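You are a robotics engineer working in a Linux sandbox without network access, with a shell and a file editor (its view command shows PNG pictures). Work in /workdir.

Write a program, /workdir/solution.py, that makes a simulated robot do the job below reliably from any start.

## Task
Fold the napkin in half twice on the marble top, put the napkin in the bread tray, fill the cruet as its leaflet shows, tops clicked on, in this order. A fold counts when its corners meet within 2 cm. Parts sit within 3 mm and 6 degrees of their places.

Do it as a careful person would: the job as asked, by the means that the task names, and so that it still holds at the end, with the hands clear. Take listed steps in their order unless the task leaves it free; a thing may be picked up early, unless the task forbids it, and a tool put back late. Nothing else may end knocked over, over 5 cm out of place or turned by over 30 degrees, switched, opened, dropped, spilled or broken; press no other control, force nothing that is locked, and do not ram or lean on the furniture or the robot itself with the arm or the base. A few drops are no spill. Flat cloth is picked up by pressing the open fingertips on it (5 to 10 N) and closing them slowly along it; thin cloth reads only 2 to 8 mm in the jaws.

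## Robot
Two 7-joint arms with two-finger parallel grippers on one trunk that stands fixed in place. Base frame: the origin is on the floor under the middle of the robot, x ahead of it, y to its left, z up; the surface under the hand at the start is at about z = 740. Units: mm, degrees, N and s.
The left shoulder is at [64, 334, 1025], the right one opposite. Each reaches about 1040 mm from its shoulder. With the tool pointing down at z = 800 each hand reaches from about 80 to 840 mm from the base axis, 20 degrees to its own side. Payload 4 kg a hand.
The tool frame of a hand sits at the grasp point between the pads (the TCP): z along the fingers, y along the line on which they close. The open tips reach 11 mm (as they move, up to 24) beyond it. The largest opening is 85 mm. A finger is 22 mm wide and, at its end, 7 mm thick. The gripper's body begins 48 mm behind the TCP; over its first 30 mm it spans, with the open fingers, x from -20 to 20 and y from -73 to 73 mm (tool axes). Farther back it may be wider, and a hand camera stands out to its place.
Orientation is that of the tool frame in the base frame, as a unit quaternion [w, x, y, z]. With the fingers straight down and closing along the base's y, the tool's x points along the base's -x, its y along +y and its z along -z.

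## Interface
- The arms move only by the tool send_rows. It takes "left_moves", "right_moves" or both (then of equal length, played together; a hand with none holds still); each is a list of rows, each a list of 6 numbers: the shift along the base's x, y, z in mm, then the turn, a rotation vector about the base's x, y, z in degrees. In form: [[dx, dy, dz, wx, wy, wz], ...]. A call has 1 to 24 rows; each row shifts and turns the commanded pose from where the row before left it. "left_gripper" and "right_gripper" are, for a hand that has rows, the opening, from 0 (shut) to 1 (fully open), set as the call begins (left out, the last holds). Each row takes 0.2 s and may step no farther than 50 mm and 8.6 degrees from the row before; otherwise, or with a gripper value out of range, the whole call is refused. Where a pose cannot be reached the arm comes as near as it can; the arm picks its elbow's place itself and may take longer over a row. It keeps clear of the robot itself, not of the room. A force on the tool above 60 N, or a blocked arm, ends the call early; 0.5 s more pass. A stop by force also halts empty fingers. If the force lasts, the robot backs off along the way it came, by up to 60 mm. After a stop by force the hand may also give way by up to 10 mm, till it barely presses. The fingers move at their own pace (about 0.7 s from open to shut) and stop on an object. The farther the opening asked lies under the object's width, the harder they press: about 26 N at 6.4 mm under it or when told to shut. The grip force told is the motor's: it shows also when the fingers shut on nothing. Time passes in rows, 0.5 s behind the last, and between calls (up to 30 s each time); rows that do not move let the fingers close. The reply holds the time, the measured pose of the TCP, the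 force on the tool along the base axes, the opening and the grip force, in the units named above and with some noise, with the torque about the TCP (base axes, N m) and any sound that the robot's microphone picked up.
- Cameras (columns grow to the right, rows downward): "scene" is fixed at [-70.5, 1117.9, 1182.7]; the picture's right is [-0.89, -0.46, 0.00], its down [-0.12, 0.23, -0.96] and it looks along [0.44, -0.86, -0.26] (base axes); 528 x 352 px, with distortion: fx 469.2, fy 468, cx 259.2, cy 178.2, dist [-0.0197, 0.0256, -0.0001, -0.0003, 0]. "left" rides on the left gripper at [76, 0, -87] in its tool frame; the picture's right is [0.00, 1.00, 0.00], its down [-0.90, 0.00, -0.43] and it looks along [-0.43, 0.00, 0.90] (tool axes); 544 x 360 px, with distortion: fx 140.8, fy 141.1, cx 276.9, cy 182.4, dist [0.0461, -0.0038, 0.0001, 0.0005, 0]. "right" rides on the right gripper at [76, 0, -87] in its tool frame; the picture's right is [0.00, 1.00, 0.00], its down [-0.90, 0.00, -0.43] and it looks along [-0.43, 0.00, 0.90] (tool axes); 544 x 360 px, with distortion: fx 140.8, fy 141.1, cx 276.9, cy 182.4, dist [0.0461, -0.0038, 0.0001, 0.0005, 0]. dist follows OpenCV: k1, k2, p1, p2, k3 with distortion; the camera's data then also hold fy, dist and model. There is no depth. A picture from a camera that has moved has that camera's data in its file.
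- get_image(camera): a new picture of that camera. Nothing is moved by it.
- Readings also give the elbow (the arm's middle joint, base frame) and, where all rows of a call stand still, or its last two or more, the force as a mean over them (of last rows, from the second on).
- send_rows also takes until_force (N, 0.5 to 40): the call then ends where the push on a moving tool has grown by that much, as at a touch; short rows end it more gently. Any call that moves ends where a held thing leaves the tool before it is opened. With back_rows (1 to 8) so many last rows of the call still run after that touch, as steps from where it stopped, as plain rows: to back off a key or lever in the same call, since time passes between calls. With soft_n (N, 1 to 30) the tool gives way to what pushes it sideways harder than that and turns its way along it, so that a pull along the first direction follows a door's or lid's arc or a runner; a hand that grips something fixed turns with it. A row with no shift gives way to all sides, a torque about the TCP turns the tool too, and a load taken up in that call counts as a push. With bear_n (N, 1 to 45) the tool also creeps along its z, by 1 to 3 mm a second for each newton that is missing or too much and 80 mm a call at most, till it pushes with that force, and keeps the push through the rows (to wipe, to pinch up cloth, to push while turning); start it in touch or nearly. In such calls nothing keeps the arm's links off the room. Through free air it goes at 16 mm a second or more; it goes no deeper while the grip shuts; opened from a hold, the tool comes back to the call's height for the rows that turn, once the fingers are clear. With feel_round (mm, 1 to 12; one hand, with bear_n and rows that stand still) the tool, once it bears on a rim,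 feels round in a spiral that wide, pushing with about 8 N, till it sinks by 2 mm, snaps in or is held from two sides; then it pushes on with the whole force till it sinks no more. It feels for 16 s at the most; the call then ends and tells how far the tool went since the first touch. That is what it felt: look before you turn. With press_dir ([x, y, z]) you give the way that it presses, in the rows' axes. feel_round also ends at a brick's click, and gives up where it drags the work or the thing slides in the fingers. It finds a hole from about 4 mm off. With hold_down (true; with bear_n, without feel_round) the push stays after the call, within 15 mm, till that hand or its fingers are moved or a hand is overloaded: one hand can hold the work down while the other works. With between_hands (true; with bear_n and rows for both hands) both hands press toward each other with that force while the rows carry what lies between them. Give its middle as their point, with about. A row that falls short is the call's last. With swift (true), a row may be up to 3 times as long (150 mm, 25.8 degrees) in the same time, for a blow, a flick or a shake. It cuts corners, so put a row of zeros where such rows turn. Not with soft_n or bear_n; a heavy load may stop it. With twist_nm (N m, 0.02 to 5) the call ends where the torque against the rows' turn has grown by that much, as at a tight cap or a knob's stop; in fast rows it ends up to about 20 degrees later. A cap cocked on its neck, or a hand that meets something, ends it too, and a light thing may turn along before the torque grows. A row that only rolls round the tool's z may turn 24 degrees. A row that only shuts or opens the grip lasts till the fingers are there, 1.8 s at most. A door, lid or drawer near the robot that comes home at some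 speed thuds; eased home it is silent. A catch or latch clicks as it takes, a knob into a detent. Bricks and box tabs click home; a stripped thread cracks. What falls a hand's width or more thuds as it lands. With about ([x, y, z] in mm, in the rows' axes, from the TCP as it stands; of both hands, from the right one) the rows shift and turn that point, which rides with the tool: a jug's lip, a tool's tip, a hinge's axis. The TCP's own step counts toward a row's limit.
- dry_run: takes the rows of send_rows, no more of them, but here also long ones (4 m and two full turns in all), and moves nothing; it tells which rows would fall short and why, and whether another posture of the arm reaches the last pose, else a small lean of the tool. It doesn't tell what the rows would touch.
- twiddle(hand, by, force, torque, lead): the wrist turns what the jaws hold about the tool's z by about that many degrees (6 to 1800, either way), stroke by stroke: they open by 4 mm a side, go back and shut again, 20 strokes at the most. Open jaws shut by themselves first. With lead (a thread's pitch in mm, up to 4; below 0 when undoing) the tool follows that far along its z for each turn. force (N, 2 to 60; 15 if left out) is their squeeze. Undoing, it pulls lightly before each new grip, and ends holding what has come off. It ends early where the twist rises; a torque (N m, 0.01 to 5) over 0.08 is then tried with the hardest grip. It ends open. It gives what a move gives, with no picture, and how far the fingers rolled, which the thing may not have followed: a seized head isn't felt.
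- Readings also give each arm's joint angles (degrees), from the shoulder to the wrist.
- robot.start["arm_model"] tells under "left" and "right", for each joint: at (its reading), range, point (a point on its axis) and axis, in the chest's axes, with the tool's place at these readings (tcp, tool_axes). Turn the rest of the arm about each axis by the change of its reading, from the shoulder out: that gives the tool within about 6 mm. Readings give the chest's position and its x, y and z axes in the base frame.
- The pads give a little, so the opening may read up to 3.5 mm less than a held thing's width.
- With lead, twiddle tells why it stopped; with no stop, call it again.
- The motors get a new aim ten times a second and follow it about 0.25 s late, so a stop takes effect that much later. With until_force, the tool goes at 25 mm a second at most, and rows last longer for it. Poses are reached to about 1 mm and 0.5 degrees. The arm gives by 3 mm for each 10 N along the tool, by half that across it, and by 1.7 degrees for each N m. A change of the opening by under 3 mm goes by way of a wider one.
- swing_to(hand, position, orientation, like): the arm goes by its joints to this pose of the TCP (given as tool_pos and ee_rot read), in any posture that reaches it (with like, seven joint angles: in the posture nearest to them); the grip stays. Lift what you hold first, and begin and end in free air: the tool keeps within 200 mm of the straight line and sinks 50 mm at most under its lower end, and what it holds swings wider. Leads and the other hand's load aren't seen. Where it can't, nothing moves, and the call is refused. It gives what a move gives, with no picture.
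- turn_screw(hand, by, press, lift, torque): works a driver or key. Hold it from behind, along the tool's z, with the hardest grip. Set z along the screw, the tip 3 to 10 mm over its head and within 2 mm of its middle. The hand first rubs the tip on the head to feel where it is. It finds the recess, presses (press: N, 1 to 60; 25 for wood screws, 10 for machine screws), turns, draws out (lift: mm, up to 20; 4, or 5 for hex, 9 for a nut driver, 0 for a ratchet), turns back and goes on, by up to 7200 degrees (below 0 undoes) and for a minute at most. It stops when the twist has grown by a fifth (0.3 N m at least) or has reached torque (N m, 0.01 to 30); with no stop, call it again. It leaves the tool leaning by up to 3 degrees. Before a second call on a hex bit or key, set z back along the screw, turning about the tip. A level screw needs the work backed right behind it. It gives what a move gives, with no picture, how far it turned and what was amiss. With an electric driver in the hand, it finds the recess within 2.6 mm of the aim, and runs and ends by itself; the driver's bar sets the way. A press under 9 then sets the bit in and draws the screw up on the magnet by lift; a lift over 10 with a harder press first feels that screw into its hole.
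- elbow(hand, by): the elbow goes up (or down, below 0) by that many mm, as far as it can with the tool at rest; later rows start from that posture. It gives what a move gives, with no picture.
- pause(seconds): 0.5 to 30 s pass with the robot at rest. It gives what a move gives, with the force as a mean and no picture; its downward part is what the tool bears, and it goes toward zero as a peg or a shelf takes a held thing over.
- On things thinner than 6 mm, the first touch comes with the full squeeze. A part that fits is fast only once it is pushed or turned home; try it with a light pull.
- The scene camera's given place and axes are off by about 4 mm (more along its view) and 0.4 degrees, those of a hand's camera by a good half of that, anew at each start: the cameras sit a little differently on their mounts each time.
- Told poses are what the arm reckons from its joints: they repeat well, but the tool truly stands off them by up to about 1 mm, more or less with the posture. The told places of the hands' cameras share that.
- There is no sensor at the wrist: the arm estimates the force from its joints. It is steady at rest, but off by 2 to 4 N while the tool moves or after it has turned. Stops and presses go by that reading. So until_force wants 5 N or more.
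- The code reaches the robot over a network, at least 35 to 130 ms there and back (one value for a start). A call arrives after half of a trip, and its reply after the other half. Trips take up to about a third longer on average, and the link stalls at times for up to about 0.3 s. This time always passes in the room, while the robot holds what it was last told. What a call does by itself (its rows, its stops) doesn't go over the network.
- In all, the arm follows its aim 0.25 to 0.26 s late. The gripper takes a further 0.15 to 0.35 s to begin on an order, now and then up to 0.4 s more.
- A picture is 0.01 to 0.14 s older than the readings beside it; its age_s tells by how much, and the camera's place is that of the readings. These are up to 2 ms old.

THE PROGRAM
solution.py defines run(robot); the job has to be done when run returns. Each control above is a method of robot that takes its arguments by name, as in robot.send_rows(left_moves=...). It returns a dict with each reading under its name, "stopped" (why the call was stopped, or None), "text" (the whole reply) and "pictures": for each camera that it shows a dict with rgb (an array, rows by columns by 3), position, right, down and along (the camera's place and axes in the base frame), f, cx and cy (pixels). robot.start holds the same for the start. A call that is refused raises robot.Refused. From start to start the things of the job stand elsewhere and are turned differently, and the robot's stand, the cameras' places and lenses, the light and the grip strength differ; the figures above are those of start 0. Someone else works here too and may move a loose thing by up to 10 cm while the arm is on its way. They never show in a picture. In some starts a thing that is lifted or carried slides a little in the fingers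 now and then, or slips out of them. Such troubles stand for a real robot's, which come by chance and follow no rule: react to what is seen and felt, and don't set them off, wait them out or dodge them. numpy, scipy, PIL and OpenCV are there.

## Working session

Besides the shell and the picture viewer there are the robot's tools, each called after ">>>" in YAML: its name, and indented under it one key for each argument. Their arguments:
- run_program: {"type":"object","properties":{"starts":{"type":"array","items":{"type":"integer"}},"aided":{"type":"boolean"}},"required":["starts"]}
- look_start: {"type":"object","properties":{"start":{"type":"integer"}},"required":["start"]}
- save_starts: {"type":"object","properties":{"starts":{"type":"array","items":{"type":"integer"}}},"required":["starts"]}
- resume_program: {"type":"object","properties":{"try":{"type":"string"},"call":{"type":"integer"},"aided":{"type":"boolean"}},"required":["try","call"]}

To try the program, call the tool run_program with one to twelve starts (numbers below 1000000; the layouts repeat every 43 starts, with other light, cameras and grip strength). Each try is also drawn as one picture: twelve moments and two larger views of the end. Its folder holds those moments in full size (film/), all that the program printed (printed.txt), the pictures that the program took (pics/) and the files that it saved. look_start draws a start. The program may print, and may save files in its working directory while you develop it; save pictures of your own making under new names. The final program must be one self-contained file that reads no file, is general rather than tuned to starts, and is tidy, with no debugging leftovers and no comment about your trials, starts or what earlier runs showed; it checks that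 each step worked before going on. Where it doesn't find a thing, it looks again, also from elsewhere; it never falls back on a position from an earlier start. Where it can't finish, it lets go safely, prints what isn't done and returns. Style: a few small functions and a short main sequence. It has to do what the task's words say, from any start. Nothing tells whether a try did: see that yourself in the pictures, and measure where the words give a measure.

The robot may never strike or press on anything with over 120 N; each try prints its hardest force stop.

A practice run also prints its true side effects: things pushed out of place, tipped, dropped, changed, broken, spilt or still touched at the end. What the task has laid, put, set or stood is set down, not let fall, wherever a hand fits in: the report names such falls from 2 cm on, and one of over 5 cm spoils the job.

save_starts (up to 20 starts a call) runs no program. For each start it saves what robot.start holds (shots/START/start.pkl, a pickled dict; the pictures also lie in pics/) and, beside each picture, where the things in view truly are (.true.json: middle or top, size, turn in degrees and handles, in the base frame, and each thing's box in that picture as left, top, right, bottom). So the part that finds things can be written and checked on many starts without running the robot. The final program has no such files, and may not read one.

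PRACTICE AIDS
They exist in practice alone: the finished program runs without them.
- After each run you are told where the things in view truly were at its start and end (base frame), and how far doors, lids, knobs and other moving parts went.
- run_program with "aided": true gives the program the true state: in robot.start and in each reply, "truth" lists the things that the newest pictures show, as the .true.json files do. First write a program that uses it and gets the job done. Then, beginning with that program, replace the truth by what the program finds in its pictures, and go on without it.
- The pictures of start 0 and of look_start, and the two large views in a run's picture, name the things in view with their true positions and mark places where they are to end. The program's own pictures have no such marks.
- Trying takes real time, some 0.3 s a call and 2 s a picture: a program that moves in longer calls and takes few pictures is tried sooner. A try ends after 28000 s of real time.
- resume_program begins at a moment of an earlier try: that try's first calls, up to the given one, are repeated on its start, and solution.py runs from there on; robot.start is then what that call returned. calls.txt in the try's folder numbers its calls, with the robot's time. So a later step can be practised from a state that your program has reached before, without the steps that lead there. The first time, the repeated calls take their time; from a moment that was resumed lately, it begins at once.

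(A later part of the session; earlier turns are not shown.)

View /workdir/v/b.png

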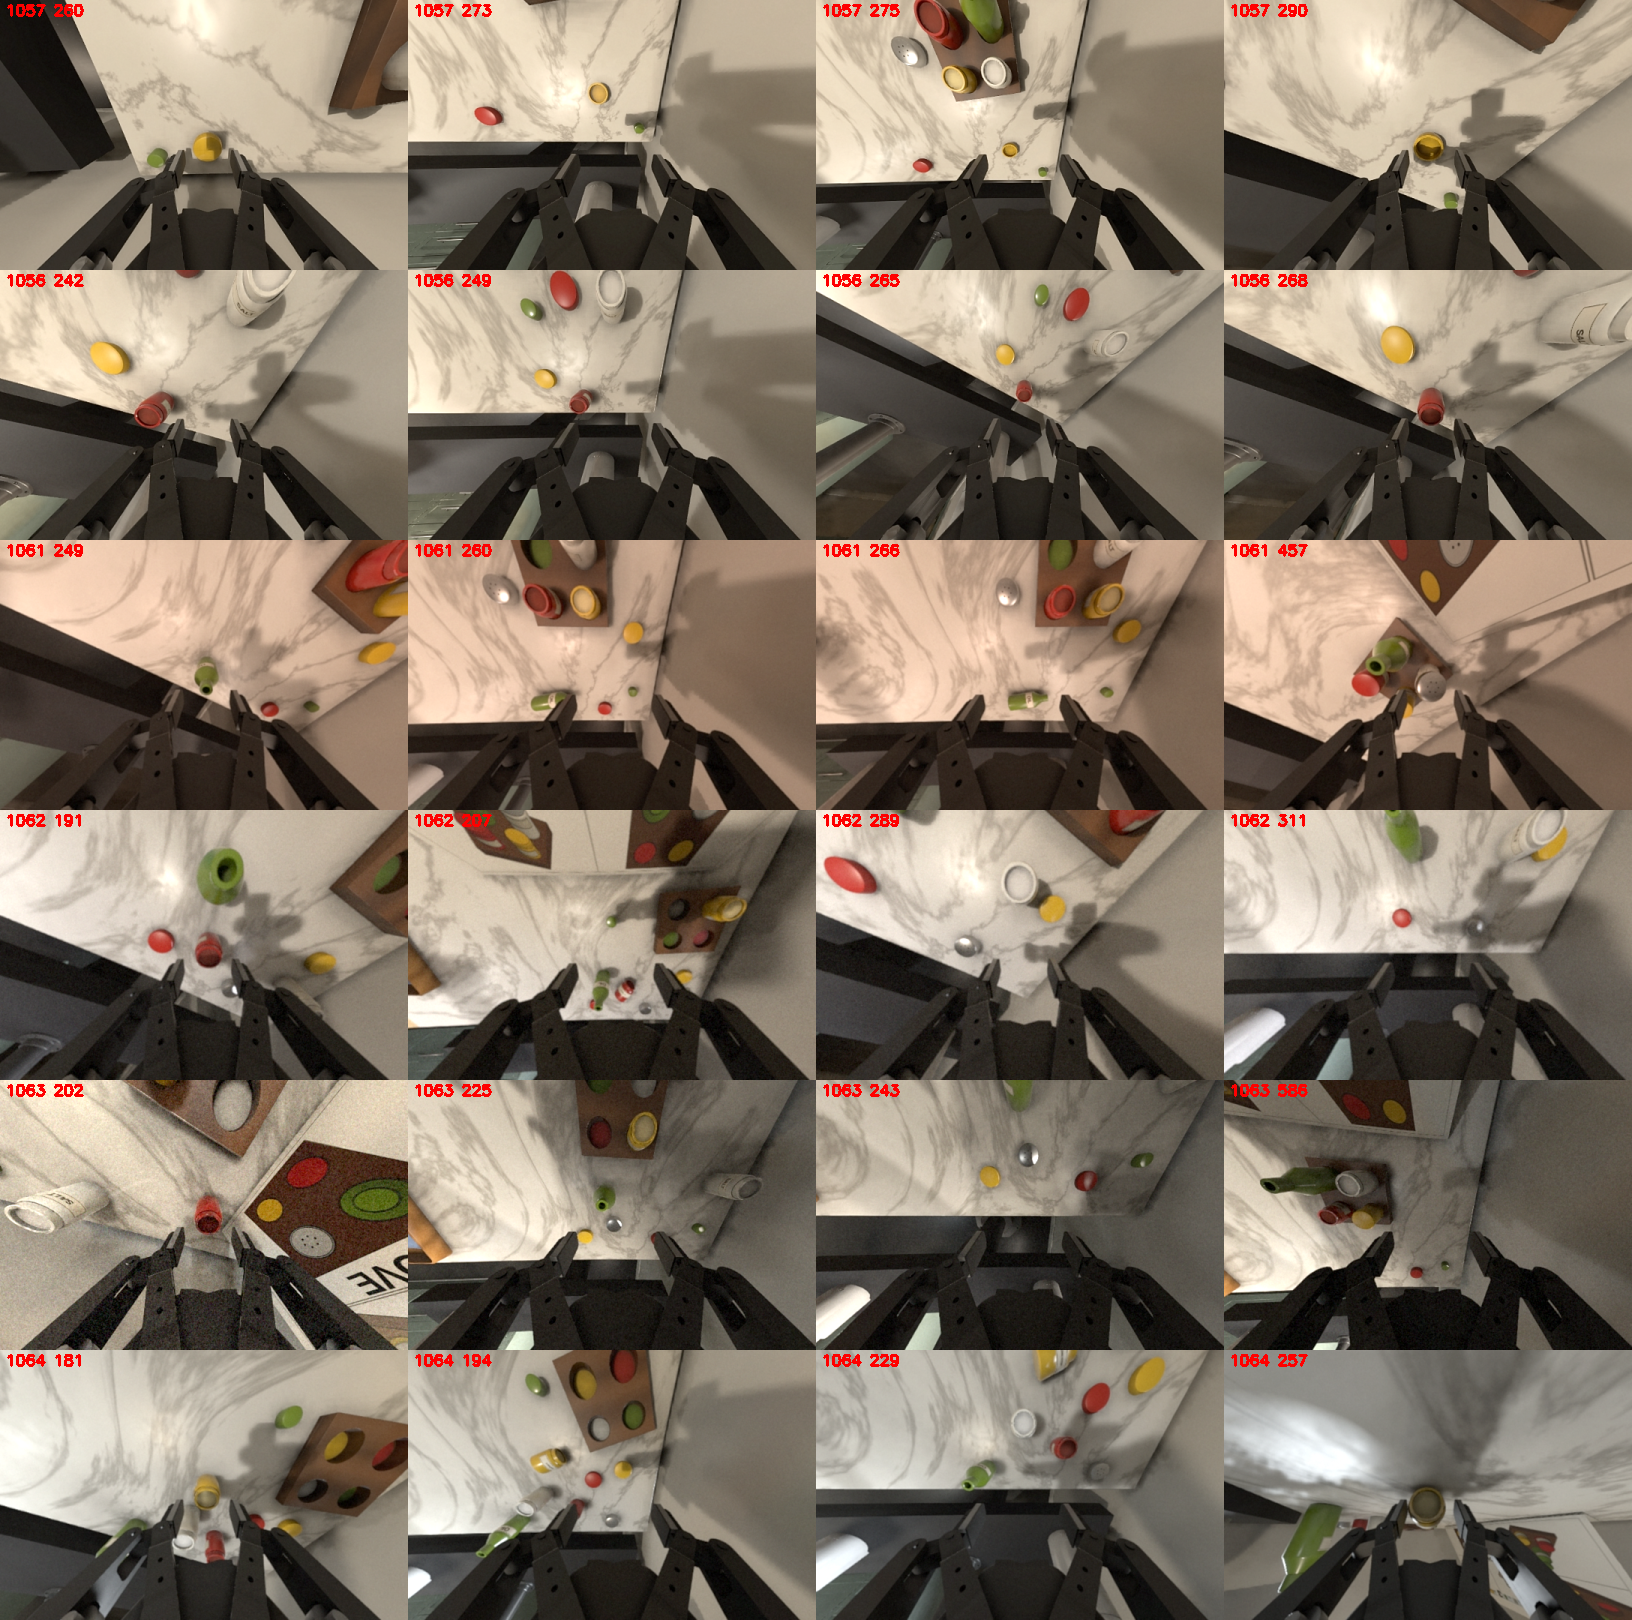

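View /workdir/v/a.png

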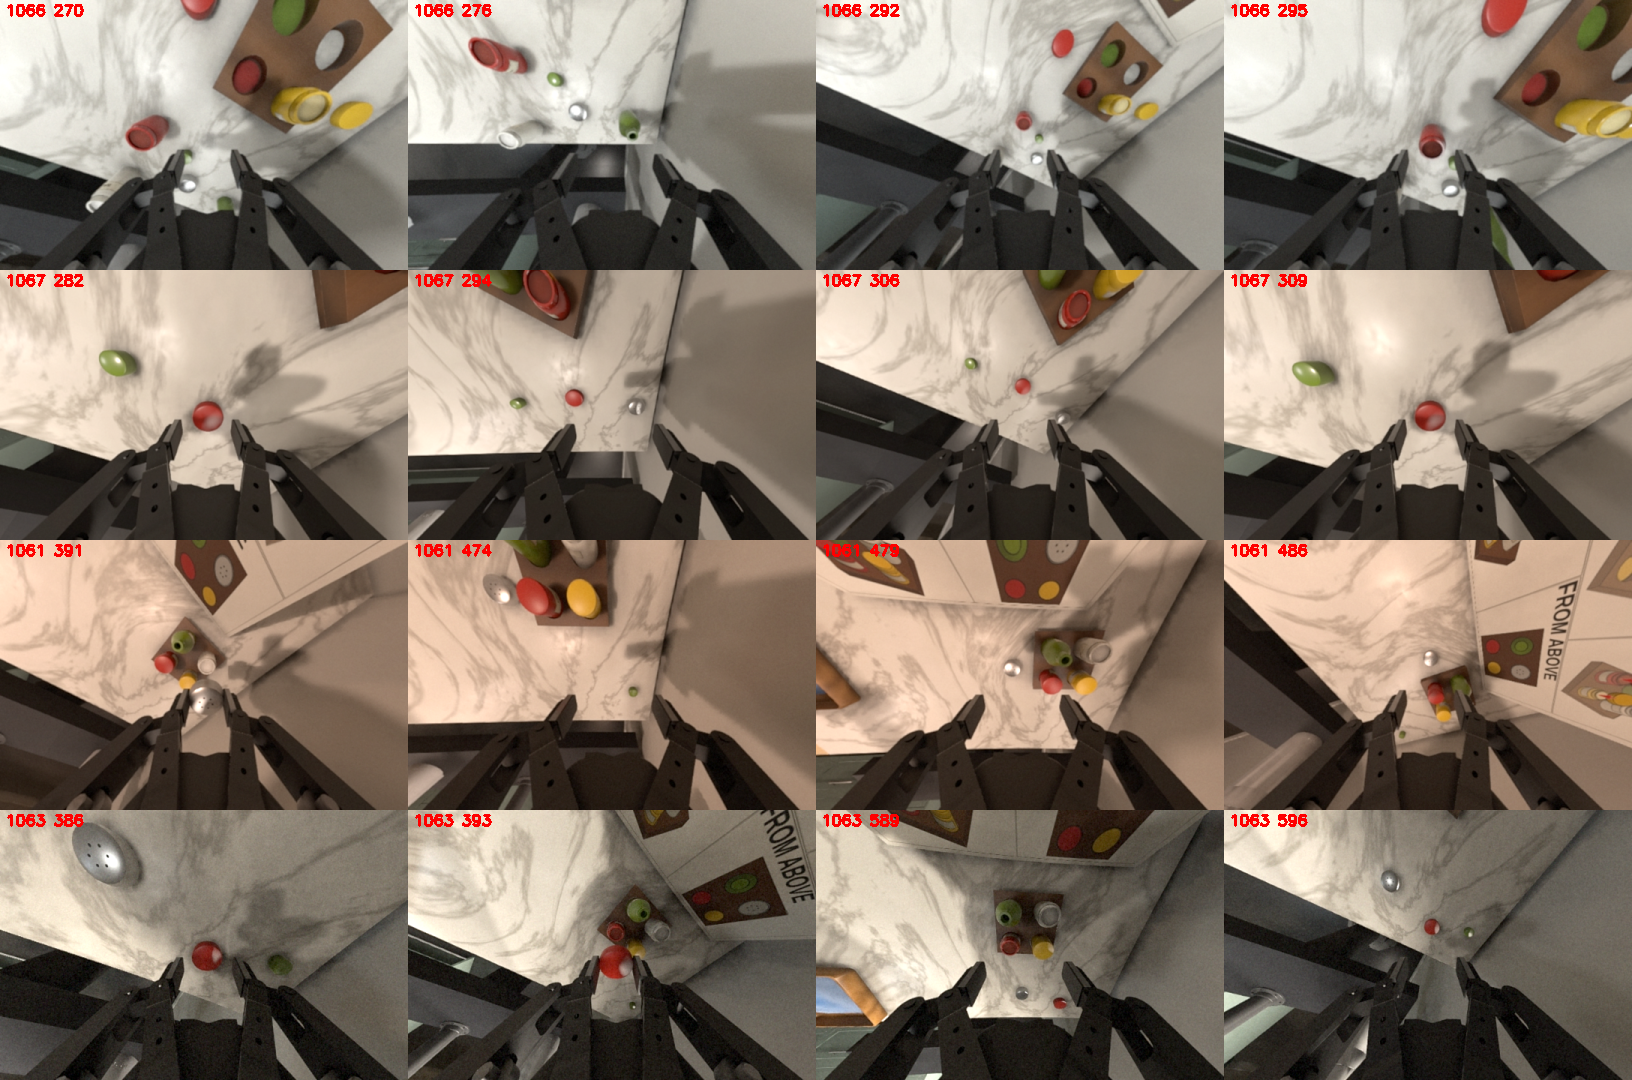

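```bash
cd /workdir && cmp solution.py runs/068_start1067/solution.py && echo "identical to the tested file" && python3 -m py_compile solution.py && grep -n "#" solution.py | grep -v -- "-----" | cut -c1-170; grep -nE "truth|open\(|pickle|imwrite|print\(" solution.py
```

```text
identical to the tested file
285:# Height and radius are those of the ring that shows a part from above. Grip is the height of the fingertips on it,
286:# seat that of its foot over the floor of its well.
293:WELLS = np.array([-33 - 33j, -33 + 33j, 33 - 33j, 33 + 33j])  # about the stand's middle, as on the leaflet
347:    if part in TOPS and len(views) == 1:  # on the camera's side the outline is that of the foot
353:    if part in VESSELS:  # from the shade inside the mouth it gets brighter on the lip, and darker beyond
556:OPENING = 16  # beyond a part's width
557:CROSSWISE = -60  # the yaw at which the right hand can lean far both ways
558:SEARCH = [side * 0.58 * count ** 0.5 * heading(137.5 * count) for side in (1, -1) for count in range(2, 30)]  # spirals
837:# A fold pinches an edge with these hands, each that far in from its side, and carries it to short of the opposite
838:# edge. Cloth that is bunched in the jaws needs more way: so much for each mm of their opening.
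843:TRAY_WALL = 83  # from the tray's middle to the TCP, with a finger against the inside of its wall
844:INTO_TRAY = ((-100, 830), (0, 810), (56, 800), (76, 773))  # along its diagonal, and height
1104:    swerve = np.clip((rig.aim["left"][3] + 270 - diagonal) / 4, 0, 10)  # as the cloth cuts the corner
1162:        print(f"Not done: {', '.join(steps.values())} ({reason})")
```

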